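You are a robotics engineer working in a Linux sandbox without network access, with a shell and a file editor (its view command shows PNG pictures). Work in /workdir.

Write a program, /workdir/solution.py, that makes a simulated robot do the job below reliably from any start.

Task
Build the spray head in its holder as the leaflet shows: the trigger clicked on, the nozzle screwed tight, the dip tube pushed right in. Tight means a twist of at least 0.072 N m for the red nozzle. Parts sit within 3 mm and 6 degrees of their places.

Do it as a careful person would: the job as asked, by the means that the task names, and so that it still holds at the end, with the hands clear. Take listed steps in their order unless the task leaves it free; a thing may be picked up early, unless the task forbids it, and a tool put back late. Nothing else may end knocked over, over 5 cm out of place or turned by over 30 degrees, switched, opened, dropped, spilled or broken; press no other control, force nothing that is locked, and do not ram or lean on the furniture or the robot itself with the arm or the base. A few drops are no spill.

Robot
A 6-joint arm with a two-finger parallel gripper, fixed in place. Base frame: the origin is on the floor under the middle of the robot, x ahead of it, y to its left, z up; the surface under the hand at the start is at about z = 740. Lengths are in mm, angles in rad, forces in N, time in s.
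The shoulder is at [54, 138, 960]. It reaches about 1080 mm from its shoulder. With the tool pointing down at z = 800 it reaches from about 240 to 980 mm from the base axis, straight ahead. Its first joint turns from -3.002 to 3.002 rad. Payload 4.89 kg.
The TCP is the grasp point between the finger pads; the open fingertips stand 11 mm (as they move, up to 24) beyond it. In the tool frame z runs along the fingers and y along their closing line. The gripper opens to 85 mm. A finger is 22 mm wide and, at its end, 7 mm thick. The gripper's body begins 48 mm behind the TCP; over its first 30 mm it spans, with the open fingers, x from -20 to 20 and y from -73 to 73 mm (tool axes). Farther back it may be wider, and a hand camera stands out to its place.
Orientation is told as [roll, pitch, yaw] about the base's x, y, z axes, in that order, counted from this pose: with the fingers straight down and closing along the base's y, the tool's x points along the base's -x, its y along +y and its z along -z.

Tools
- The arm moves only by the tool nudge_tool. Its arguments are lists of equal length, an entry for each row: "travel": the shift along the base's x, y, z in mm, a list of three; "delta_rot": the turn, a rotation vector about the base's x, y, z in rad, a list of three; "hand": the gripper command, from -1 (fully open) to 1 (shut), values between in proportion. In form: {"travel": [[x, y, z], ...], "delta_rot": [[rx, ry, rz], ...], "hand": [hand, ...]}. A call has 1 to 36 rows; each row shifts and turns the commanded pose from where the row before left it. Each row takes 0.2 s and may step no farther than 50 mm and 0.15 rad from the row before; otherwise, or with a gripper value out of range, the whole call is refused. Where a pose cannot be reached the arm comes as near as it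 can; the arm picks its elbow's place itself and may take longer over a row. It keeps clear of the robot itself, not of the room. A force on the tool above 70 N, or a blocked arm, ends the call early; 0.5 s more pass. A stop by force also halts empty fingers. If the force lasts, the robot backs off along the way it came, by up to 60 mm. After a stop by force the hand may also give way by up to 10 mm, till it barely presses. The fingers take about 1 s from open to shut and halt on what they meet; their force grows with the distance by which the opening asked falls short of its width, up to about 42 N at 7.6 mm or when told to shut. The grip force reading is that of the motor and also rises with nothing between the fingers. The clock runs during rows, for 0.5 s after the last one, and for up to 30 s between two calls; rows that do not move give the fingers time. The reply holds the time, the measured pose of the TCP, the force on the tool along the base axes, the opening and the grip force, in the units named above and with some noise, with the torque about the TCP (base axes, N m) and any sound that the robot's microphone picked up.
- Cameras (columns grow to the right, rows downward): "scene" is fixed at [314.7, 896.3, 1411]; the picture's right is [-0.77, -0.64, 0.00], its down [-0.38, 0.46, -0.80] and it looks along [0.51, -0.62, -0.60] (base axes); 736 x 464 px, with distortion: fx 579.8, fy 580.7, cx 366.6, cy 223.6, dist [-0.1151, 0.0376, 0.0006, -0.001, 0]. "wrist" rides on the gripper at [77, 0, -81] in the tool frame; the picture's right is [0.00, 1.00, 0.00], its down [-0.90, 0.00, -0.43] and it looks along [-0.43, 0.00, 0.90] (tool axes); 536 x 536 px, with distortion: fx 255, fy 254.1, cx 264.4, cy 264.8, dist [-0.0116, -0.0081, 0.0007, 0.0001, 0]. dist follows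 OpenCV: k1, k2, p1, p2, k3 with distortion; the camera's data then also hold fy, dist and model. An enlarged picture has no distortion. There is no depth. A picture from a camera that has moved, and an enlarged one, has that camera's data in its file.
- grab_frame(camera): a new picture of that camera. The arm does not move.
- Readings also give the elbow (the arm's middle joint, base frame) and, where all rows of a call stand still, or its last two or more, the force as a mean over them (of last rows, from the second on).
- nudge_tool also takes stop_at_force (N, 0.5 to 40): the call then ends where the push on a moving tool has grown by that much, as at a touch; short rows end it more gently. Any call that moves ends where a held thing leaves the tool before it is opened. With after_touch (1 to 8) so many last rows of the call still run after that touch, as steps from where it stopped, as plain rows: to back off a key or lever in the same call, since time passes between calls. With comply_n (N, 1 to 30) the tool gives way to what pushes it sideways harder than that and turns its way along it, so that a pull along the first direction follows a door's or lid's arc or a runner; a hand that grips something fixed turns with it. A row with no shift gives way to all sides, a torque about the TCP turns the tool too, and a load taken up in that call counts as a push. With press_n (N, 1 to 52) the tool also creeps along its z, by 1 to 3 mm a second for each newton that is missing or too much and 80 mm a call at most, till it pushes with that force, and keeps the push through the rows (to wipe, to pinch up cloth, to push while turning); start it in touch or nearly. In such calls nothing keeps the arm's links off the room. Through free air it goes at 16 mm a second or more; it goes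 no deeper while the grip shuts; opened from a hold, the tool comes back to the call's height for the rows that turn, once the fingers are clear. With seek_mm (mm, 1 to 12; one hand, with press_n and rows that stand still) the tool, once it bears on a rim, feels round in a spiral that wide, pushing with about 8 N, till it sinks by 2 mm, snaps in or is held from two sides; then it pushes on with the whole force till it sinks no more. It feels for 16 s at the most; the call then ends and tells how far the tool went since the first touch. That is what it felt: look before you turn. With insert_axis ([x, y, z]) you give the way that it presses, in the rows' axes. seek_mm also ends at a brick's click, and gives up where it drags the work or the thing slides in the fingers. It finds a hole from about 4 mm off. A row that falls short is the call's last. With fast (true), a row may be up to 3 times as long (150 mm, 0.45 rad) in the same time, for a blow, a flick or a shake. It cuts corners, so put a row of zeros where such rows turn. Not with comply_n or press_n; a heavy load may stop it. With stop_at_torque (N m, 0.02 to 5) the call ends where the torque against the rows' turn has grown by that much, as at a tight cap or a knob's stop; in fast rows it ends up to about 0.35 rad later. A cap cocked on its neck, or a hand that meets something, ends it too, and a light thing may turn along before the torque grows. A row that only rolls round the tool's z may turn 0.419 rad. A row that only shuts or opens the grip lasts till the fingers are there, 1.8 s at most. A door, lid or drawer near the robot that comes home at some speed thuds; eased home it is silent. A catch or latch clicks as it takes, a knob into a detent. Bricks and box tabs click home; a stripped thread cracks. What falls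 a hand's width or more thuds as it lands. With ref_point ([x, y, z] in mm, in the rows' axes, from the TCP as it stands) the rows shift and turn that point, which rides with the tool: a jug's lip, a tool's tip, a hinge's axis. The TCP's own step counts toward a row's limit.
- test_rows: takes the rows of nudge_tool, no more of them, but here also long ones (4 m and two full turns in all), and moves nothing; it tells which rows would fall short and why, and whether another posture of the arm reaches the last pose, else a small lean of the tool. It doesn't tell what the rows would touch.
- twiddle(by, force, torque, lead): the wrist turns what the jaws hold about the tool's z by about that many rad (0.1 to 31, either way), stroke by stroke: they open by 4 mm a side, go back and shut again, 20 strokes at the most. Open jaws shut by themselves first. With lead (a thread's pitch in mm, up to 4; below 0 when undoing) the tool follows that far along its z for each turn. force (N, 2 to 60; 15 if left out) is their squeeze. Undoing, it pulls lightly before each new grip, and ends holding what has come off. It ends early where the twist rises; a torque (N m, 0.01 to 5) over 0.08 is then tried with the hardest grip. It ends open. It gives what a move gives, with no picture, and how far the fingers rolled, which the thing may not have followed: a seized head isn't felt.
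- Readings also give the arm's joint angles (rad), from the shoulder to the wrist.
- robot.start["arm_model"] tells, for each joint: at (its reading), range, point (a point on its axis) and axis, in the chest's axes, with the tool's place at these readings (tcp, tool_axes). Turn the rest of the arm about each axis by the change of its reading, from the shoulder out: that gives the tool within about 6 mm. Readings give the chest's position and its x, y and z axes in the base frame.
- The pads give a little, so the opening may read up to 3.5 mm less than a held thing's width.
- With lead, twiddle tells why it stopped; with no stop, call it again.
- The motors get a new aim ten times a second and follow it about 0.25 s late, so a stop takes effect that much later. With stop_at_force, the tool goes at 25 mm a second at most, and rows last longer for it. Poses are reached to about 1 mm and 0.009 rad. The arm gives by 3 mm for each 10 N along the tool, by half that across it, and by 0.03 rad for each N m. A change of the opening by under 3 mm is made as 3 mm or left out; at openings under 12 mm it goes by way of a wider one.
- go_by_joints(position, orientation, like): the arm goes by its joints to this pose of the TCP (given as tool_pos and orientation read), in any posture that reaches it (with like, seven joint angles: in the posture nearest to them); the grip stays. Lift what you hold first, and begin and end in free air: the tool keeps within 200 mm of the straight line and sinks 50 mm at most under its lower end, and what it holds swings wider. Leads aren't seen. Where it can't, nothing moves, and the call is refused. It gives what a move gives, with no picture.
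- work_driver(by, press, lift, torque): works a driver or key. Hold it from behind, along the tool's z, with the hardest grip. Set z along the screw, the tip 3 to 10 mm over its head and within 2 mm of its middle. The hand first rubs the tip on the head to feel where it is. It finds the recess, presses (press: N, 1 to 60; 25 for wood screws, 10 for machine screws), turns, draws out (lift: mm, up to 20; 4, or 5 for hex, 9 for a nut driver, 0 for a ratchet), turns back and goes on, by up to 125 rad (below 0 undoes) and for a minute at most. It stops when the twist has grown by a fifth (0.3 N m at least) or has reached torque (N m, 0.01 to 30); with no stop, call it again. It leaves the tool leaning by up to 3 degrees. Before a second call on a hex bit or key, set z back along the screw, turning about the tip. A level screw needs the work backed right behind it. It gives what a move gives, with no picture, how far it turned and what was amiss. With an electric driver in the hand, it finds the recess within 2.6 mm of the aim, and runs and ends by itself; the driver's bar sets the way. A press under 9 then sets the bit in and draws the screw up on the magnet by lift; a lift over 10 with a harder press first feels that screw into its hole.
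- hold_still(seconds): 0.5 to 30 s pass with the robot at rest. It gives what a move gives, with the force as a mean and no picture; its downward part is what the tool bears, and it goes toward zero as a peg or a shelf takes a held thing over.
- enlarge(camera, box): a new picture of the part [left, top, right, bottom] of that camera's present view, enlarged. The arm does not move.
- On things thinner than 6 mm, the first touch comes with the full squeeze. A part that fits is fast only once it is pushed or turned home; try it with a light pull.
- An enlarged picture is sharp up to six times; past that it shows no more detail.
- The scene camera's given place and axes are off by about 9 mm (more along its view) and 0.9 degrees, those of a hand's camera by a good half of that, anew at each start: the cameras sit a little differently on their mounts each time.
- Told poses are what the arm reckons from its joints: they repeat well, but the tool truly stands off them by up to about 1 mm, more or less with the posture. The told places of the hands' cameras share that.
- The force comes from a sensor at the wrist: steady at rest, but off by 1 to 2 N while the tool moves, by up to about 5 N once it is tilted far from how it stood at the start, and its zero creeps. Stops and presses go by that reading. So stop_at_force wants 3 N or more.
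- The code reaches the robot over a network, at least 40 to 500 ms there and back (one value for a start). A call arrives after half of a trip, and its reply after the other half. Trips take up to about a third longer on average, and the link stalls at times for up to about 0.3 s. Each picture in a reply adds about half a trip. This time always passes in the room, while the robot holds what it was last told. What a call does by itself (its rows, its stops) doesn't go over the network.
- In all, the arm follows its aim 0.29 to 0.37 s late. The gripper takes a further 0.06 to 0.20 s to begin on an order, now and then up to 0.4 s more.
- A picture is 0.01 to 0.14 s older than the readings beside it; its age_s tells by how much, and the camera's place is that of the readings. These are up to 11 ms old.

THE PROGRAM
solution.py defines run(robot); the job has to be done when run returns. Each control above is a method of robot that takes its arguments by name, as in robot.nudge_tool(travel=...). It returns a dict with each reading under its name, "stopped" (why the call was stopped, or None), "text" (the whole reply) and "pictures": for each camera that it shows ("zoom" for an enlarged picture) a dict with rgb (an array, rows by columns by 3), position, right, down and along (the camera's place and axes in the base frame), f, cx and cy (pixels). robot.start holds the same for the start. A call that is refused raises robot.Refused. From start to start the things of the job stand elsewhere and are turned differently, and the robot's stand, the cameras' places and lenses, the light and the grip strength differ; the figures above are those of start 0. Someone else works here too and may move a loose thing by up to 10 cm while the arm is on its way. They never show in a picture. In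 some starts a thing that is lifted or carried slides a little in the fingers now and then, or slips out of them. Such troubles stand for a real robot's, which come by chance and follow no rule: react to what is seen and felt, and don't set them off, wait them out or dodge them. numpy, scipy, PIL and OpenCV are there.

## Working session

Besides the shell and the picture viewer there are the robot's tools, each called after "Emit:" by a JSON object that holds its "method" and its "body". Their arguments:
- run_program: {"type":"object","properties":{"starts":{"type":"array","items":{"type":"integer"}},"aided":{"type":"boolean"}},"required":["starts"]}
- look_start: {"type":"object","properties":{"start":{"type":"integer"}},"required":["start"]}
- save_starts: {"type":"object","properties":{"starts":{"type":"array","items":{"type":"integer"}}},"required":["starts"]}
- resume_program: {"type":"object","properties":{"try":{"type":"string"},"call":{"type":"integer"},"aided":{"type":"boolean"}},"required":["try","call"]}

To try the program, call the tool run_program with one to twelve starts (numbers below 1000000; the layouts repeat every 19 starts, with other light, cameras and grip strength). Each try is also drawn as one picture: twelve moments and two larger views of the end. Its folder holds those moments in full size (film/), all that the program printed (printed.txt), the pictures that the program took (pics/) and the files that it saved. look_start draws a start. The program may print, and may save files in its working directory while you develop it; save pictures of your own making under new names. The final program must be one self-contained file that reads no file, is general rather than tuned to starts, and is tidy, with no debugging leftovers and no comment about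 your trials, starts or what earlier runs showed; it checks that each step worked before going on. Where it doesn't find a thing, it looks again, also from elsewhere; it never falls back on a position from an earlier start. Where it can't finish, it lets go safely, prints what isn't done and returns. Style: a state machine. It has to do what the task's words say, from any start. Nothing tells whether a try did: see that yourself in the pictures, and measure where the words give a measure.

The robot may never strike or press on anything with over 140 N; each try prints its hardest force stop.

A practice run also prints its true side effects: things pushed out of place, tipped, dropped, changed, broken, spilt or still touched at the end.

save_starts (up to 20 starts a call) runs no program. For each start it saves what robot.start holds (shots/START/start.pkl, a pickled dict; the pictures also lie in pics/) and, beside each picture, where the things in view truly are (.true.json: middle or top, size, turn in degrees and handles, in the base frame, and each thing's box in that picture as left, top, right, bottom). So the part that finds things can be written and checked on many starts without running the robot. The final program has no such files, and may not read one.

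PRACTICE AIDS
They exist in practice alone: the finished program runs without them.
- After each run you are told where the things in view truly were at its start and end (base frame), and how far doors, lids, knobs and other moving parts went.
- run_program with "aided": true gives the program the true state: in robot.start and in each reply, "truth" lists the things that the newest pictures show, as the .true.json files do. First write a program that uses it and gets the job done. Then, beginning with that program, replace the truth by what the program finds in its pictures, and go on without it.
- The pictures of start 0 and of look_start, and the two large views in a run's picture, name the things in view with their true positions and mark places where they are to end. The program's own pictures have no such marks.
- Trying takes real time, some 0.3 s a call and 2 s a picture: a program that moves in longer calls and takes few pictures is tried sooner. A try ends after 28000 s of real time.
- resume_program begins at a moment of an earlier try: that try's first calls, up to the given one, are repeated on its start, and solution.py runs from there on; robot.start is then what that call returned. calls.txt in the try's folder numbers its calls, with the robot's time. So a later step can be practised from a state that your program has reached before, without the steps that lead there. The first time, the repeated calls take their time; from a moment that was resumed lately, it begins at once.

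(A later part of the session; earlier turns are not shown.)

```bash
cd /workdir; cat src/c_world.py
```

```text
# ---------------------------------------------------------------- finding things by colour

# Redness and greenness (logarithmic), counted from the board's blue.
HUES = [("blue", -0.7, 0), ("board", 0, 0), ("grey", 0.29, 0), ("table", 0.58, 0.04), ("wood", 0.95, 0.08),
        ("orange", 1.5, 0.18), ("red", 1.45, -0.48), ("green", -0.5, 0.55), ("green", 0.05, 0.24)]

UPRIGHT, LYING, UPSIDE_DOWN = (turn(0, pitch, 0) for pitch in (0, np.pi / 2, np.pi))
ON_SIDE = [turn(np.pi / 2, 0, 0), turn(-np.pi / 2, 0, 0)]
ON_BELLY = turn(0, 0.367, 0)

# hues: a thing's colour, and that of its last solid if it differs; stances: how it can be put down;
# postures: how else it may be found; turns: how many headings are tried; score: the least match of its colour.
Kind = namedtuple("Kind", "hues stances postures turns is_round score")
KINDS = {
    "holder": Kind(["grey"], [UPRIGHT], [], 48, False, 0.4),
    "body": Kind(["grey", "green"], [UPRIGHT, turn(0, -np.pi / 2, 0)] + ON_SIDE, [], 36, False, 0.3),
    "trigger": Kind(["green"], [ON_BELLY, turn(0, np.pi + 0.2, 0)] + ON_SIDE, [UPRIGHT], 36, False, 0.3),
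    "tube": Kind(["grey"], [turn(0, np.pi / 2 - 0.026, 0)], [], 120, True, 0.3),
    "nozzle": Kind(["red"], [UPRIGHT, LYING], [UPSIDE_DOWN], 16, True, 0.4),
    "piston": Kind(["blue"], [UPRIGHT, LYING], [UPSIDE_DOWN], 16, True, 0.4),
    "pin": Kind(["orange"], [UPRIGHT, LYING], [], 16, True, 0.35),
    "spring": Kind(["grey"], [UPRIGHT, LYING], [], 16, True, 0.25),
}
PLAN = np.stack(np.mgrid[150:1300:4, -500:1100:4], -1).astype(float)


def log_colours(rgb):
    return np.log(cv2.GaussianBlur(rgb.astype(np.float32), (0, 0), 0.8) + 4)


def hue_masks(rgb, balance, hues):
    r, g, b = (log_colours(rgb) - balance).transpose(2, 0, 1)
    nearest = np.argmin([(r - b - red) ** 2 + (g - (r + b) / 2 - green) ** 2 for _, red, green in HUES], 0)
    return [np.float32([name == hue for name, _, _ in HUES])[nearest] for hue in hues]


def plan_points(z):
    return np.dstack([PLAN, np.full(PLAN.shape[:2], z)])


def match_plan(plan, patches, z):
    """Where on the plan a pattern of weighted rectangles fits best: pose and score."""
    best = Fit(None, -np.inf)
    for yaw in np.radians(np.arange(-30, 31, 2)):
        local = apply(turn(0, 0, -yaw), np.dstack([*np.mgrid[-360:361:4, -360:361:4], np.zeros((181, 181))]))
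        kernel = sum(weight * (abs(local[..., 0] - np.mean(x)) < np.ptp(x) / 2) * (abs(local[..., 1]) < half)
                     for x, half, weight in patches)
        scores = cv2.filter2D(plan, -1, kernel / kernel.clip(0).sum(), borderType=cv2.BORDER_CONSTANT)
        if scores.max() > best.support:
            best = Fit(placed((*PLAN.reshape(-1, 2)[scores.argmax()], z), yaw), scores.max())
    return best


def board_in_scene(picture):
    """The board's rough pose: the bluest rectangle of its size in the scene camera's picture."""
    points = apply(inv(camera_pose(picture)), plan_points(BOARD_Z).reshape(-1, 3))
    lens = np.array([[picture["f"], 0, picture["cx"]], [0, picture["fy"], picture["cy"]], [0, 0, 1]])
    pixels = cv2.projectPoints(points, np.zeros(3), np.zeros(3), lens, np.array(picture["dist"]))[0]
    logs = cv2.remap(log_colours(picture["rgb"]), pixels.reshape(PLAN.shape).astype(np.float32), None, cv2.INTER_LINEAR)
    seen, blueness = logs.all(2), logs[..., 2] - logs[..., 0]
    plan = seen * np.clip((blueness - np.median(blueness[seen]) - 0.25) * 10, -1, 1)
    return match_plan(plan, [((-134, 134), 309, 1)], BOARD_Z)


def match_silhouette(view, masks, shape, pose, zoom):
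    """Slides a silhouette over the masks (given at this zoom) to where it fits best nearby."""
    middle = apply(pose, shape.middle)
    scale = view.scale(middle) * zoom
    polygons, play = [p * zoom for p in view.outlines(shape, pose)], round(shape.radius * scale)
    gap, rim = play / 20, play / 20 + 3 * scale
    corner = np.floor(np.concatenate(polygons).min(0) - rim - 2)
    size = (np.concatenate(polygons).max(0) + rim + 3 - corner).astype(int)
    inside = paint(np.zeros(size[::-1], np.float32), [p - corner for p in polygons])
    depths = [norm(apply(pose, solid.mean(0)) - view.eye) for solid in shape.solids]
    before = paint(np.zeros_like(inside), [p - corner for p, depth in zip(polygons, depths) if depth < depths[-1]])
    last = paint(np.zeros_like(inside), [polygons[-1] - corner]) * (1 - before)
    ring, scores = grown(inside, rim) - grown(inside, gap), 0
    for mask, area in zip(masks, [inside - last, last] if len(masks) > 1 else [inside]):
        window = cv2.warpAffine(mask, np.c_[np.eye(2), play - corner], (size + 2 * play).tolist())
        scores += cv2.matchTemplate(window, area / inside.sum() - 1.5 * ring / ring.sum(), cv2.TM_CCORR)
    _, score, _, at = cv2.minMaxLoc(scores)
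    found = view.on_level(view.project(middle) + (np.array(at) - play) / zoom, middle[2])
    return Fit(shift(*(found - middle)) @ pose, score)


# ---------------------------------------------------------------- what stands where

class World:
    """The poses of the things, as last seen."""

    def __init__(self, board):
        self.poses = {"board": board}
        self.balance = np.zeros(3)
        self.mirages = []   # places where a closer look did not find a thing
        self.snags = []     # hand poses at which a grip has failed or a shove was tried
        self.riders = {}

    def put(self, name, pose):
        """Sets a thing's pose, and with it the poses of the parts built on it."""
        self.poses[name] = pose
        for rider, (base, relative) in self.riders.items():
            if base == name:
                self.put(rider, pose @ relative)

    def mount(self, name, base, pose):
        self.riders[name] = base, inv(self.poses[base]) @ pose
        self.put(name, pose)

    def forget(self, name):
        for lost in [name] + (list(self.riders) if name == "holder" else []):
            self.poses.pop(lost, None)

    def dismiss(self, name, point):
        """Forgets a thing, and notes that looking for it at this point led nowhere."""
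        self.mirages.append((name, point))
        self.forget(name)

    def snags_at(self, hand):
        """How often about this hand pose has been tried before."""
        return sum(norm((hand - snag)[:3, 3]) < 8 and norm((hand - snag)[:3, :3]) < 0.3 for snag in self.snags)

    def middle(self, name):
        return apply(self.poses[name], SHAPES[name].middle)

    def distance(self, a, b):
        """The gap between two things, seen from above."""
        first, second = (apply(self.poses[name], SHAPES[name].skin[::3])[:, :2] for name in (a, b))
        return cKDTree(first).query(second)[0].min()

    def beyond_board(self, points):
        return (abs(apply(inv(self.poses["board"]), points)[..., :2]) - (135, 310)).max(-1)

    def ground(self, points, overhang=0.0):
        return np.where(self.beyond_board(points) < overhang, BOARD_Z, TABLE_Z)

    def standing(self, name, stance, point):
        """The pose of a thing that rests in this stance with its middle over a point."""
        shape = SHAPES[name]
        pose = shift(point[0], point[1], 0) @ stance @ shift(*-shape.middle)
        return shift(0, 0, self.ground(point, shape.radius / 4) - apply(pose, shape.corners)[:, 2].min()) @ pose

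    def grounded(self, view, name, pose):
        """A pose, slid along the line of sight until the thing rests on the board or the table."""
        shape = SHAPES[name]
        middle = apply(pose, shape.middle)
        drop = apply(pose, shape.corners)[:, 2].min() - self.ground(middle, shape.radius / 4)
        return shift(*(view.on_level(view.project(middle), middle[2] - drop) - middle)) @ pose

    def height(self, name, pose):
        """How far a thing at this pose floats above the board or the table."""
        corners = apply(pose, SHAPES[name].corners)
        return (corners[:, 2] - self.ground(corners)).min()

    def unlikeliness(self, name, pose):
        height = self.height(name, pose)
        return 0.1 * max(0, -height - 1.5) + 0.01 * np.clip(height - 2.5, 0, 5)

    def learn_fixtures(self, views):
        """Takes the colour balance, the board's pose and the leaflet's from pictures of the whole workplace."""
        points = plan_points(BOARD_Z - 4)
        pixels = [view.project(points).astype(np.float32) for view in views]
        nearest = np.argmin([abs(p - view.size / 2).max(-1) for p, view in zip(pixels, views)], 0)
        layers = [cv2.remap(view.rgb, p, None, cv2.INTER_LINEAR) for p, view in zip(pixels, views)]
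        mosaic = np.choose(nearest[..., None], layers)
        seen = mosaic.any(2)
        self.balance = np.median(log_colours(mosaic)[seen & (self.beyond_board(points) < -20)], 0)
        blue, grey = hue_masks(mosaic, self.balance, ["board", "grey"])
        board = match_plan(seen * blue, [((-134, 134), 309, 1)], BOARD_Z)
        if board.support < 0.5:
            raise Setback("the board is not in view")
        leaflet = match_plan(seen * grey, [((0, 24), 210, 1), ((-24, 0), 210, -1)], TABLE_Z)
        for name, rough in (("board", board), ("leaflet", leaflet)):
            if rough.support > 0.4:
                shots = [(view, SHAPES[name]) for view in views]
                self.poses[name] = locate(shots, rough.pose, (12, 30, 0, 0, 0, 0.06)).pose

    def cover(self, view, names):
        """The pixels that show the fingers or one of these things; of the board, only what is fixed on it."""
        polygons = view.outlines(view.fingers, view.hand)
        for name in self.poses.keys() & names:
            polygons += view.outlines(SHAPES[name], self.poses[name])[name == "board":]
        return view.covered(polygons, 2)

    def unsure(self, view, name):
        """The pixels where colour tells nothing about a thing, for they show something of the same colour."""
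        alike = {other for other, kind in KINDS.items() if set(kind.hues) & set(KINDS[name].hues)}
        return self.cover(view, alike - {name, "holder"} | {"leaflet"})

    def masks(self, view, name):
        """The pixels of a thing's colours that no other known thing accounts for."""
        hues, scale = KINDS[name].hues, view.board_scale
        masks = hue_masks(view.rgb, self.balance, hues)
        grey = cv2.cvtColor(view.rgb, cv2.COLOR_RGB2GRAY)
        around = cv2.medianBlur(grey, 2 * round(min(16 * scale, 100)) + 1)
        patches = grown(1 - grown(1 - masks[0], 0.6 * max(scale, 1)), 0.6 * max(scale, 1))
        if name == "spring":  # it mirrors its surroundings, but is dark between its coils
            masks = [np.maximum(masks[0], np.float32(0.5) * (grey < 0.7 * around))]
        if hues[0] == "grey":  # the rims of coloured things make thin grey lines
            masks[0] = np.where(self.cover(view, self.poses.keys() - {name, "holder"}), patches, masks[0])
        sure = ~self.unsure(view, name)
        masks = [mask * sure for mask in masks]
        if hues[0] == "grey" and name != "holder" and "holder" in self.poses:  # what lies on it is brighter
            holder = view.covered(view.outlines(SHAPES["holder"], self.poses["holder"]), 2)
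            if holder.any():
                masks[0][holder & (grey < 1.5 * np.minimum(around, 1.3 * np.median(grey[holder])))] = 0
        return masks

    def spot(self, view, name):
        """Rough poses at which the picture's colours look like this thing, the best first."""
        kind, shape, scale = KINDS[name], SHAPES[name], view.board_scale
        zoom = min(1, max(0.7, 25 / shape.radius) / scale)
        masks = [cv2.warpAffine(cv2.GaussianBlur(mask, (0, 0), 0.4 / zoom), np.eye(2, 3) * zoom,
                                (view.size * zoom).astype(int).tolist()) for mask in self.masks(view, name)]
        thickness = np.ptp(shape.corners, axis=0).min() * scale * zoom
        density = cv2.GaussianBlur(masks[-1], (0, 0), 0.3 * thickness)
        peaks = (density >= grown(density, thickness)) & (density > kind.score)
        found, tried = [], []
        for peak in cv2.connectedComponentsWithStats(peaks.astype(np.uint8))[3][1:] / zoom:
            point = view.on_level(peak, BOARD_Z + 8)
            if (self.beyond_board(point) > 160 or not view.shows(peak, 5 * scale)
                    or any(norm(point - other) < shape.radius / 2 for other in tried)):
                continue
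            tried.append(point)
            for stance in kind.stances + kind.postures:
                turns = 1 if kind.is_round and abs(stance[2, 2]) > 0.9 else kind.turns
                fits = [match_silhouette(view, masks, shape, self.standing(name, turn(0, 0, yaw) @ stance, point), zoom)
                        for yaw in np.arange(turns) * 2 * np.pi / turns]
                found += [Fit(self.grounded(view, name, fit.pose), fit.support) for k, fit in enumerate(fits)
                          if fit.support >= max(fits[k - 1].support, fits[(k + 1) % turns].support, kind.score)]
        return found

    @staticmethod
    def settle(name, views, rough):
        """Fits a thing's edges, from a rough pose, in those pictures that show it."""
        shape = SHAPES[name]
        shots = [(view, shape) for view in views if view.shows(view.project(apply(rough, shape.corners))).mean() > 0.2]
        if not shots:
            return Fit(rough, 0.0)
        stereo = max(norm(view.eye - shots[0][0].eye) for view, _ in shots) > 50
        depth, tilt = (12, 0.17) if stereo and name in ("trigger", "tube") else (0, 0)
        reach = 3 + shape.radius / 15
        return locate(shots, rough, (reach, reach, depth, tilt, tilt, 2 * np.pi / KINDS[name].turns), 24)

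    def examine(self, name, views, point):
        """The fit of a thing near a point in close pictures from several sides, however it may lie."""
        kind, shape, shots = KINDS[name], SHAPES[name], [(view, SHAPES[name]) for view in views]
        rough = sorted(self.spot(views[0], name), key=lambda fit: -fit.support)
        rough = [fit.pose for fit in rough if norm(apply(fit.pose, shape.middle) - point) < 20][:3]
        fits = [self.settle(name, views, pose) for pose in rough + [self.poses[name]]]
        if name == "holder":
            return best_fit(fits)
        blobs = [Blob(view, sum(self.masks(view, name)), self.unsure(view, name), point) for view in views]
        poses = carve(blobs, shape, point, kind.stances + kind.postures, kind.is_round)[:5]
        poses += [fit.pose for fit in sorted(fits, key=lambda fit: -fit.support)[:2]]
        fits = [locate(shots, pose, (2, 2, 3, 0.1, 0.1, 0.1), 8) for pose in poses]
        lengths = np.array([sum(len(view.edges(shape, fit.pose, 450)[0]) for view in views) for fit in fits]) + 1
        rated = [(fit.support - 0.35) * length / lengths.mean() - self.unlikeliness(name, fit.pose)
                 - 0.7 * np.mean([blob.misfit(apply(fit.pose, shape.landmarks)) for blob in blobs])
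                 for fit, length in zip(fits, lengths)]
        dbg('  examine', [f"{r:.2f}({f.support:.2f}/{f.pose[2, 2]:.1f}/{self.height(name, f.pose):.0f})" for r, f in zip(rated, fits)])  #DBG
        best = fits[np.argmax(rated)]
        return Fit(self.levelled(name, shots, best.pose), best.support)

    def scan(self, views, names):
        """Looks for these things, and forgets those that have gone from where the pictures show."""
        for name in names:
            rough = sorted((fit for view in views for fit in self.spot(view, name)),
                           key=lambda fit: self.doubt(name, fit.pose) - fit.support)[:5]
            fits = [self.settle(name, views, fit.pose) for fit in rough]
            least = 0.35 if "grey" in KINDS[name].hues else 0.15
            rated = [(fit.support + first.support - self.doubt(name, fit.pose), k)
                     for k, (fit, first) in enumerate(zip(fits, rough)) if fit.support > least]
            dbg('  scan', name, [f"{a.support:.2f}+{b.support:.2f}@{apply(b.pose, SHAPES[name].middle)[:2].round()}" for a, b in zip(rough, fits)], tr(name))  #DBG
            if rated:
                self.put(name, fits[max(rated)[1]].pose)
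            elif name in self.poses:
                corners = apply(self.poses[name], SHAPES[name].corners)
                if any(view.sees(corners).all() for view in views):
                    self.forget(name)

    def doubt(self, name, pose):
        """Grows with the distance from the board, and each time that a closer look found no such thing there."""
        middle = apply(pose, SHAPES[name].middle)
        misses = sum(other == name and norm((middle - point)[:2]) < 20 for other, point in self.mirages)
        return 0.3 * misses + 0.005 * np.clip(self.beyond_board(middle) - 25, 0, 80)

    def recheck(self, view, name):
        """Makes sure that a thing is still in its place, or looks for it in the same picture."""
        pose, shape = self.poses[name], SHAPES[name]
        inside = view.covered(view.outlines(shape, pose), 0)
        if (sum(self.masks(view, name)) * inside).sum() < 0.9 * KINDS[name].score * inside.sum() \
                or self.settle(name, [view], pose).support < 0.55:
            self.scan([view], [name])

    def presence(self, shots, name, pose):
        """How surely these shots show a thing at this pose, by its colour and by its edges: from 0 to 1."""
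        colours, edges = [], []
        for view, shape in shots:
            skin = apply(pose, shape.skin)
            u, v = view.project(skin[view.sees(skin)]).round().astype(int).T
            colours += list(sum(hue_masks(view.rgb, self.balance, KINDS[name].hues))[v, u])
            _, pixels, normals = view.edges(shape, pose, 300)
            u, v = pixels.round().astype(int).T
            edges += list(view.edge_strength(2)[direction_bins(normals), v, u] / 255)
        return min(sum(values) / max(len(values), 20) for values in (colours, edges))

    def levelled(self, name, shots, pose):
        """A pose, put exactly into the stance that it is close to, and onto the ground if it is close to that."""
        kind, sunk = KINDS[name], 0
        stances = [UPRIGHT, LYING, UPSIDE_DOWN] if kind.is_round else kind.stances
        for stance in stances if name not in ("trigger", "tube") else []:
            if kind.is_round:
                target = unit(pose[:3, 2] * (1, 1, 0) + 1e-9) if stance is LYING else stance[:3, 2]
                now = pose[:3, 2]
            else:
                target, now = UP, pose[:3, :3] @ stance[2, :3]
            if angle_between(now, target) < (0.17 if name == "spring" else 0.06):
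                pose = nudged(pose, apply(pose, SHAPES[name].middle), np.r_[0, 0, 0, np.cross(now, target)])
                sunk = 3.5
        height = self.height(name, pose)
        if -sunk < height < 3.5:
            return refine(shots, raised(pose, -height), (2, 2, 0, 0, 0, 0.05)).pose
        return refine(shots, pose, (2, 2, 2, 0, 0, 0.05)).pose
```

```bash
cd /workdir; cat src/e_plan.py; cat dev/hook_drop.py; cat dev/mk.py; cat dev/rep.py
```

```text
# ---------------------------------------------------------------- grasps and free room

# hand: its pose in the part's frame; fits: whether the part can be built in while held like this;
# flaw: how much less firm it is than a grip in the middle of the pads.
Grasp = namedtuple("Grasp", "hand width fits flaw")
Hold = namedtuple("Hold", "merit pose grasp opening")
SPINS = np.arange(24) * np.pi / 12
REACH = 960  # from the base axis, with the fingers straight down on the board

# Attitudes from which the trigger topples onto its belly, if it is held near its fork.
TOPPLING = [turn(0.8, 0, 0) @ ON_BELLY, turn(-0.8, 0, 0) @ ON_BELLY, turn(0, 1.64, 0)]


def leaning(lean, spin=0.0):
    return turn(0, 0, spin) @ turn(0, -lean, 0)


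def pinches(point, width, frame=UPRIGHT, depth=0.0, offsets=(0,), fits=False):
    """Grasps that come down a frame's z and close along its y, with the fingertips at a depth beyond a point.

    There are two (the camera on either side) for each offset of the pads from that point.
    """
    hand = shift(*point) @ frame @ backed(hand_at((0, 0, 0)), tip_reach(width) - depth)
    return [Grasp(hand @ shift(offset, 0, 0) @ turn(0, 0, side), width, fits and not offset, 1.5 * bool(offset))
            for offset in offsets for side in (0, np.pi)]


def round_grasps(name, length, depth):
    """From above, slanted (to stand it up or lay it down), across and end to end. length: of its thick piece."""
    radius, _, height = SHAPES[name].corners.max(0)
    top, width = (0, 0, length - depth), 2 * radius
    slant, reach, aside = min(9.4, length - 8.8), min(radius - 1.6, 5), length / 2 + 3
    return (pinches(top, width, offsets=(0, 7.5, -7.5), fits=True)[::2]
            + pinches(top, width, leaning(0.35))
            + pinches((radius - 9.2, 0, slant), width, leaning(np.pi / 4))
            + pinches((radius - 9.2, 0, length - slant), width, leaning(3 * np.pi / 4))
            + pinches((0, 0, length / 2), width, leaning(np.pi / 2), reach, (0, aside, -aside))
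            + pinches((radius - 5.7, 0, length / 2 - 4), width, leaning(np.pi / 2 - 0.4))
            + pinches((radius - 5.7, 0, length / 2 + 4), width, leaning(np.pi / 2 + 0.4))
            + pinches((0, 0, height / 2), height, leaning(np.pi / 2) @ turn(0, 0, np.pi / 2), reach, (0, 8, -8)))


def possible(name, grasps):
    """Those grasps in which nothing but the pads touches the part."""
    return [grasp for grasp in grasps
            if box_gap(apply(inv(grasp.hand), SHAPES[name].skin), hand_boxes(grasp.width + 1, grasp.width + 6)) > 0]


GRASPS = {name: possible(name, sum(groups, [])) for name, groups in {
    "body": [pinches((-3, 0, 20), 24, leaning(lean), fits=abs(lean) < 0.4) for lean in np.arange(-8, 8) * 0.39]
    + [pinches((0, 0, z), 15, leaning(lean, spin), depth)
       for z, lean, depth in ((54, 0.4, 0), (54, 0.8, 0), (60, 1.57, 4), (62, 2.3, 5)) for spin in SPINS[::2]]
    + [pinches((53, 0, 16.5), 33, side @ leaning(lean), 5) for side in ON_SIDE + [UPRIGHT] for lean in (-0.6, 0, 0.6)],
    "spring": [round_grasps("spring", 13.6, 6)],
    "piston": [round_grasps("piston", 18, 4.5)],
    "trigger": [pinches((-8, 0, 4), 23.2, leaning(lean), fits=True) for lean in (0, 0.18, 0.367)]
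    + [pinches((-8, 0, 6.6), 23.2, leaning(lean), 2) for lean in (-0.3, 0.9, 1.57, 2.9, 3.34, 3.8)]
    + [pinches((-7, 0, 5), 23.2, leaning(2.49))]
    + [pinches((x, 0, 14.8), 15, leaning(lean), 4) for x in (17, 27) for lean in (-0.2, 0.3, 0.8)]
    + [pinches((x, 0, z), 5.2, leaning(slope) @ side, -1.5)
       for x, z, slope in ((17, 14.8, 0.01), (37.2, 17.4, 0.26)) for side in ON_SIDE],
    "pin": [round_grasps("pin", 20, 4.2)],
    "nozzle": [round_grasps("nozzle", 22, 13)],
    "tube": [pinches((0, 0, z), 6, leaning(np.pi / 2), 3, fits=40 < z < 65)
             for z in (49, 56, 63, 43, 25, 36, 76, 93, 110, 8)]
    + [pinches((0, 0, z), width, leaning(np.pi / 2 + lean), depth) for z, width, lean, depth in (
        (35, 6, 0.45, -1), (35, 6, -0.45, -1), (105, 6, 0.45, 0), (105, 6, -0.45, 0),
        (143, 12.9, 0, 4), (139, 12.9, -0.45, 1), (135, 12.9, -0.8, -2))],
}.items()}


def likenesses(name, pose):
    """The poses in which a part looks the same."""
    if not KINDS[name].is_round:
        return [pose]
    axis = pose[:3, 2]
    ends = [placed(pose[:3, 3], heading(axis), angle_between(axis, UP))]
    if name in ("spring", "pin"):
        ends.append(ends[0] @ shift(*2 * SHAPES[name].middle) @ turn(np.pi, 0, 0))
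    return [end @ turn(0, 0, spin) for end in ends for spin in (SPINS if abs(axis[2]) > 0.5 else [0])]


def effort(hold, place):
    """Grows with the way and the turn from one hold to another."""
    change = split(place.pose @ place.grasp.hand) - split(hold.pose @ hold.grasp.hand)
    return norm(change[:3]) / 200 + 0.4 * abs(change[6])


class Space:
    """The free room between the known things, leaving out the one that is to be handled."""

    def __init__(self, world, without=None):
        self.world = world
        points = np.concatenate([apply(pose, SHAPES[name].skin[::4 if name == "leaflet" else 1])
                                 for name, pose in world.poses.items() if name != without])
        self.points = points[points[:, 2] > world.ground(points) + 0.5]

    def over_ground(self, hand, boxes):
        corners = boxes[:, list(product((0, 1), (2, 3), (4, 5)))].reshape(-1, 3)
        corners = apply(hand, np.r_[corners, corners * (1, -1, 1)])
        return (corners[:, 2] - self.world.ground(corners, 2)).min()

    def gap(self, hand, boxes):
        """How near the hand and the wrist come to the things, up to 15 mm."""
        joints = posture(hand).joints
        tall = self.points[self.points[:, 2] > joints[:, 2].min() - 80]
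        wrist = min(norm(tall[:, None] - joints, axis=2).min(initial=80), joints[:, 2].min() - BOARD_Z) - 65
        return min(box_gap(apply(inv(hand), self.points), boxes), wrist)

    def standoff(self, hand, opening):
        """How far the hand must back off along its axis to stand in free air, and be free to rise from there."""
        boxes = hand_boxes(0, opening)
        for distance in range(15, 100, 4):
            if all(self.gap(raised(backed(hand, distance), height), boxes) > 9 for height in (0, 20, 45)):
                return distance
        return 100

    def best_hold(self, poses, grasp, least, sink):
        """The pose at which the hand has most room for this grasp and for coming and going, or None.

        least is the room that will do, and sink how far the fingertips may reach into the ground.
        """
        best = None
        for pose in poses:
            hand = pose @ grasp.hand
            if not (reachable(hand) and reachable(raised(hand, 30)) and reachable(backed(hand, 30))):
                continue
            arm, lean = posture(hand), angle_between(hand[:3, 2], -UP)
            ease = -grasp.flaw - 0.5 * abs(arm.roll) - 3 * lean - max(0, arm.stretch - 790) / 10
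            ease -= 3 * self.world.snags_at(hand)
            ways = [backed(hand, distance) for distance in (0, 7, 16, 30, 55)]
            ways += [raised(hand, height) for height in (10, 25) if lean > 0.1]
            for spare in (9, 5.5):
                opening = max(grasp.width + spare, 13)
                boxes, room = hand_boxes(grasp.width, opening), min(spare, 7)
                enough = max(least, best.merit - ease if best else least)
                if room < enough or self.over_ground(hand, boxes) < -sink:
                    continue
                for way in ways:
                    room = min(room, self.gap(way, boxes)) if room >= enough else room
                if room >= enough:
                    best = Hold(room + ease, pose, grasp, opening)
        return best

    def holds(self, poses, grasps, least=2.0, sink=0.3):
        """The holds that these grasps allow, the best first."""
        holds = [self.best_hold(poses, grasp, least, sink) for grasp in grasps]
        return sorted(filter(None, holds), key=lambda hold: -hold.merit)

    def lifted(self, poses, boxes, least):
        """A row of poses, raised into one hump that is just clear of the things and least above the ground."""
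        count, needs = np.arange(len(poses)), np.array(poses)[:, 2, 3]
        ramps = 20 * (abs(count - count[:, None]) - 1).clip(0)
        while needs.max() < 1100:
            levels = (needs - ramps).max(1)
            levels = np.minimum(np.maximum.accumulate(levels), np.maximum.accumulate(levels[::-1])[::-1])
            way = [raised(pose, level - pose[2, 3]) for pose, level in zip(poses, levels)]
            blocked = [self.over_ground(pose, boxes) < least or self.gap(pose, boxes) < 9 for pose in way]
            if not any(blocked):
                return way
            needs = np.where(blocked, levels + 10, needs)
        return []

    def route(self, start, goal, boxes):
        """The corners of a way that keeps as low as is clear."""
        least = 32 if norm((goal - start)[:2, 3]) > 40 else 8
        reach = max(812, posture(start).stretch, posture(goal).stretch) + 1
        for line in ([start, goal], [start, self.detour(start, goal), goal]):
            poses = [start] + [pose for a, b in zip(line, line[1:]) for pose in between(a, b, 15)]
            way = self.lifted(poses, boxes, least)
            if way and all(posture(pose).stretch < reach for pose in way):
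                steps = np.diff([split(pose) for pose in [start] + way + [goal]], axis=0)
                bends = norm([steps[:-1], steps[1:], steps[1:] - steps[:-1]], axis=2).min(0) > 0.01
                return [pose for pose, bend in zip(way, bends) if bend] + [goal]
        raise Setback("there is no clear way")

    def detour(self, start, goal):
        """A pose half way, drawn toward the robot but not toward the table's edge."""
        poses = [start] + between(start, goal, 15)
        middle = poses[len(poses) // 2]
        room = np.clip(apply(inv(self.world.poses["board"]), middle[:3, 3])[0] + 70, 0, 90)
        return shift(*unit((SHOULDER - middle[:3, 3]) * (1, 1, 0)) * room) @ middle

    def viewpoint(self, point, height, back, left, boxes):
        """A hand pose from which the camera sees a point; it shifts toward the robot, or else away, as need be."""
        yaw = heading(point - SHOULDER) - 0.15
        for more, lean in product([*range(0, 300, 15), *range(-15, -150, -15)], (0, 0.15, 0.3, 0.45, 0.6)):
            hand = hand_at((0, 0, 0), yaw, lean)
            eye = apply(placed((*point[:2], BOARD_Z), yaw), (-back - more, left, height))
            hand[:3, 3] = eye - apply(hand, CAMERA_ON_HAND[:3, 3])
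            across, down, along = apply(inv(hand @ CAMERA_ON_HAND), point)
            if (-0.62 < down / along < 0.05 and abs(across) < 0.55 * along and reachable(hand)
                    and self.over_ground(hand, boxes) > 40 and self.gap(hand, boxes) > 14):
                return hand
        raise Setback("there is no place to look from")

    def resting_poses(self, name, stance, near):
        """Poses in which a part could rest on the board, with room round it and within easy reach."""
        things = cKDTree(self.points[self.points[:, 2] > BOARD_Z + 1, :2])
        grid = [(x, y, 0) for x in range(-90, 91, 15) for y in range(-260, 261, 15)]
        spots = apply(self.world.poses["board"], grid)
        merit = (np.minimum(things.query(spots[:, :2])[0], 75) - 0.08 * norm(spots - near, axis=1)
                 - 0.5 * (norm(spots[:, :2], axis=1) - 780).clip(0) - (self.world.beyond_board(spots) + 75).clip(0))
        chosen, poses = [], []
        for spot in spots[np.argsort(-merit)]:
            if len(chosen) < 4 and all(norm(spot - other) > 60 for other in chosen):
                chosen.append(spot)
        for spot, yaw in product(chosen, SPINS[:1] if KINDS[name].is_round and stance is UPRIGHT else SPINS[::2]):
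            pose = self.world.standing(name, turn(0, 0, yaw) @ stance, spot)
            points = apply(pose, SHAPES[name].skin[::5])
            if things.query(points[:, :2])[0].min() > 12 and self.world.beyond_board(points).max() < -10:
                poses.append(pose)
        return poses

    def releases(self, name, pose, grasp):
        """The holds at which this grasp can let a part go so that it comes to rest at a pose."""
        holds = self.holds(likenesses(name, pose), [grasp], sink=3.5)
        if holds or name != "trigger" or not np.allclose(pose[2, :3], ON_BELLY[2, :3]) or grasp.hand[0, 3] > 25:
            return holds
        middle, yaw = apply(pose, SHAPES[name].middle), turn(0, 0, heading(pose[:3, 0]))
        tipped = [self.world.standing(name, yaw @ stance, middle) for stance in TOPPLING]
        return [hold._replace(merit=hold.merit - 3) for hold in self.holds(tipped, [grasp])]

    def grippable(self, name, poses, grasps):
        """Pairs of a merit and a pose from which one of the grasps can take the part, the best first."""
        rated = [(hold.merit, pose) for pose in poses for hold in self.holds(likenesses(name, pose), grasps)[:1]]
        return sorted(rated, key=lambda entry: -entry[0])

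    def regrasps(self, name, holds, wanted):
        """Pairs of a hold and a place to put the part down, which lead on to one of the wanted grasps.

        The search runs backward: first the stances that the wanted grasps can take it from, then those one further.
        """
        pending = [self.resting_poses(name, stance, self.world.middle(name)) for stance in KINDS[name].stances]
        while holds and wanted and pending:
            rated = [self.grippable(name, poses, wanted) for poses in pending]
            pending, pairs = [poses for poses, useful in zip(pending, rated) if not useful], []
            for hold in holds:
                if not pairs or hold.merit > pairs[0][0].merit - 2:
                    pairs += [(hold, place._replace(merit=place.merit + merit - effort(hold, place)))
                              for useful in rated for merit, pose in useful[:24]
                              for place in self.releases(name, pose, hold.grasp)]
            if pairs:
                return pairs
            wanted = [grasp for grasp in GRASPS[name]
                      if any(self.releases(name, pose, grasp) for useful in rated for _, pose in useful[:24:3])]
        return []

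    def ways_out(self, name):
        """Where a part might be pushed: a point on it, at the fingertips' height, and its shift. The best first."""
        world, shape, options = self.world, SHAPES[name], []
        skin = apply(world.poses[name], shape.skin)
        low, tall = (cKDTree(self.points[self.points[:, 2] > skin[:, 2].min() + z, :2]) for z in (2, 60))
        targets = apply(world.poses[name], [end for end, _ in shape.ends] or [shape.middle])
        for target, length, angle in product(targets, (14, 26), SPINS):
            way, off = length * np.array((np.cos(angle), np.sin(angle), 0)), norm((skin - target)[:, :2], axis=1)
            clear = [low.query((skin[off < 40] + share * way)[:, :2])[0].min() for share in (0, 0.3, 0.6, 1)]
            goal = target + way
            gaps = [clear[-1] + 4, tall.query(goal[:2])[0] / 2, (REACH - norm(goal[:2])) / 2,
                    world.beyond_board(goal) * np.sign(world.beyond_board(target))]
            room = 4 / (1 / np.clip(gaps, 1, 60)).sum() - (norm(goal[:2]) - REACH).clip(0) / 10
            options += [(room - z / 3, (*target[:2], z), way)
                        for z in world.ground(target) + np.array((1.5, 4, 7, 10, 13.5))
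                        if z < skin[off < 11, 2].max() - 0.3 and min(clear) > min(clear[0], 3) - 0.5]
        return [option[1:] for option in sorted(options, key=lambda option: -option[0])]

    def shove(self, name):
        """The first and the last pose of shut fingers that push a part out of a corner, or None."""
        skin, boxes = apply(self.world.poses[name], SHAPES[name].skin), hand_boxes(0, 0)
        for (point, way), lean, side in product(self.ways_out(name), (0, 0.2, -0.2, 0.45, -0.45), SPINS[::6]):
            hand = raised(backed(hand_at(point, heading(way) + side, lean), tip_reach(0)), 11 * abs(np.sin(lean)))
            if not reachable(hand):
                continue
            backs = (shift(*-distance * unit(way)) @ hand for distance in range(8, 50, 2))
            first = next((pose for pose in backs if box_gap(apply(inv(pose), skin), boxes) > 2), hand)
            pushes = [shift(*share * way) @ first for share in np.linspace(0, 1.15, 5)]
            gaps = [box_gap(apply(inv(pose), skin), boxes) for pose in pushes[:3]]
            if gaps[0] > 2 and gaps[2] == 0 and not self.world.snags_at(first) and all(
                    reachable(pose) and self.over_ground(pose, boxes) > 1 and self.gap(pose, boxes) > 1.5
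                    for pose in pushes + [backed(first, distance) for distance in (8, 20, 40)]):
                return first, pushes[-1]
        return None


# ---- development only: lets parts go on the way, to practise the recovery
_travel, _drops = Job.travel, {}
DROP_CHANCE = dict(body=0.45, spring=0.5, piston=0.4, trigger=0.7, pin=0.4, nozzle=0.4, tube=0.5)
def _dropping_travel(self, goal):
    name = self.step.part if self.step else None
    if self.held is not None and self.gripping and self.slack == 0 and name not in _drops and self.for_seat:
        rng = np.random.default_rng(int(abs(self.arm.mount[:3, 3].sum()) * 1e6) + len(self.built) * 7919)
        _drops[name] = 1
        if rng.random() < DROP_CHANCE[name]:
            way = [self.arm.aim] + Space(self.world).route(self.arm.aim, goal, self.boxes(0))
            poses = [p for a, b in zip(way, way[1:]) for p in between(a, b, 15)]
            share = rng.uniform(0.15, 1.0)
            self.arm.follow(poses[:max(1, round(share * len(poses)))])
            self.arm.set_grip(self.arm.width + 14)
            self.arm.move(raised(self.arm.aim, 40))
            self.arm.set_grip(0)
            dbg('HOOK dropped', name, round(share, 2), self.arm.pose[:3, 3], self.arm.width, tr(name))
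            raise Setback("the part has left the fingers")
    return _travel(self, goal)
Job.travel = _dropping_travel
#!/usr/bin/env python3
"""mk.py [-x extra.py] [RUN CALL [state]]: builds solution.py"""
import sys,glob,pickle,base64
a=sys.argv[1:]; extra=[]
while a and a[0]=='-x': extra.append(a[1]); a=a[2:]
src=''.join(open(f).read() for f in sorted(glob.glob('/workdir/src/*.py'))+['/workdir/dev/dbg.py']+extra)
if a:
    S=pickle.load(open(glob.glob(f'/workdir/runs/{a[0]}*/states.pkl')[0],'rb'))
    src+=f"\nRESUME = ({int(a[1])}, {base64.b64encode(S[int(a[1])])!r}, {a[2] if len(a)>2 else None!r})\n"
open('/workdir/solution.py','w').write(src); compile(src,'s','exec')
#!/usr/bin/env python3
import sys,glob,re,pickle,os,numpy as np
for d in sorted(sum([glob.glob(f'/workdir/runs/{a}*') for a in sys.argv[1:]],[]),key=lambda d:(d.split('/')[-1][:3],int(d.split('start')[-1]))):
    txt=open(d+('/debug.txt' if os.path.exists(d+'/debug.txt') else '/printed.txt')).read(); pr=open(d+'/printed.txt').read().strip().splitlines() or ['']; s=int(d.split('start')[-1])
    lines=txt.strip().splitlines()
    st=re.findall(r'\[(\d+)\] STATE (\w+) (\w*) t=(\d+)',txt)
    print('==',os.path.basename(d),'layout',s%19,'calls',st[-1][0] if st else '','t',st[-1][3] if st else '','| put_downs',[x[2] for x in st if x[1]=='put_down'],'|',[l for l in pr if l.startswith(('done','not done','EXC'))] or pr[-1][:100])
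    last=''
    for l in lines:
        m=re.match(r'\[(\d+)\]',l)
        if m: last=m[1]
        if re.match(r'(\[\d+\] )?(setback|HOOK)',l): print('    ',l[:150])
        if re.search('thud|crack',l) : print('    ',l[:150])
    try:
        L=pickle.load(open(d+'/log.pkl','rb')); T={}
        for x in L:
            for t in x[2].get('truth') or []: T[t['name'].split()[-1]]=t
        h=T['holder']; a=np.radians(h['yaw']); R=np.array([[np.cos(a),np.sin(a),0],[-np.sin(a),np.cos(a),0],[0,0,1]])
        want=dict(body=(-52.2,0,37),spring=(-53.2,0,28),piston=(-53.2,0,47),trigger=(-44.5,0,62),pin=(-77.2,0,69),nozzle=(-77.2,0,72),tube=(48.3,0,17))
        print('     off:',' '.join(f"{k}{(R@(np.array(T[k]['centre'])-h['centre'])-v).round().astype(int)}".replace('  ',' ') for k,v in want.items() if k in T))
    except Exception as e: pass
```

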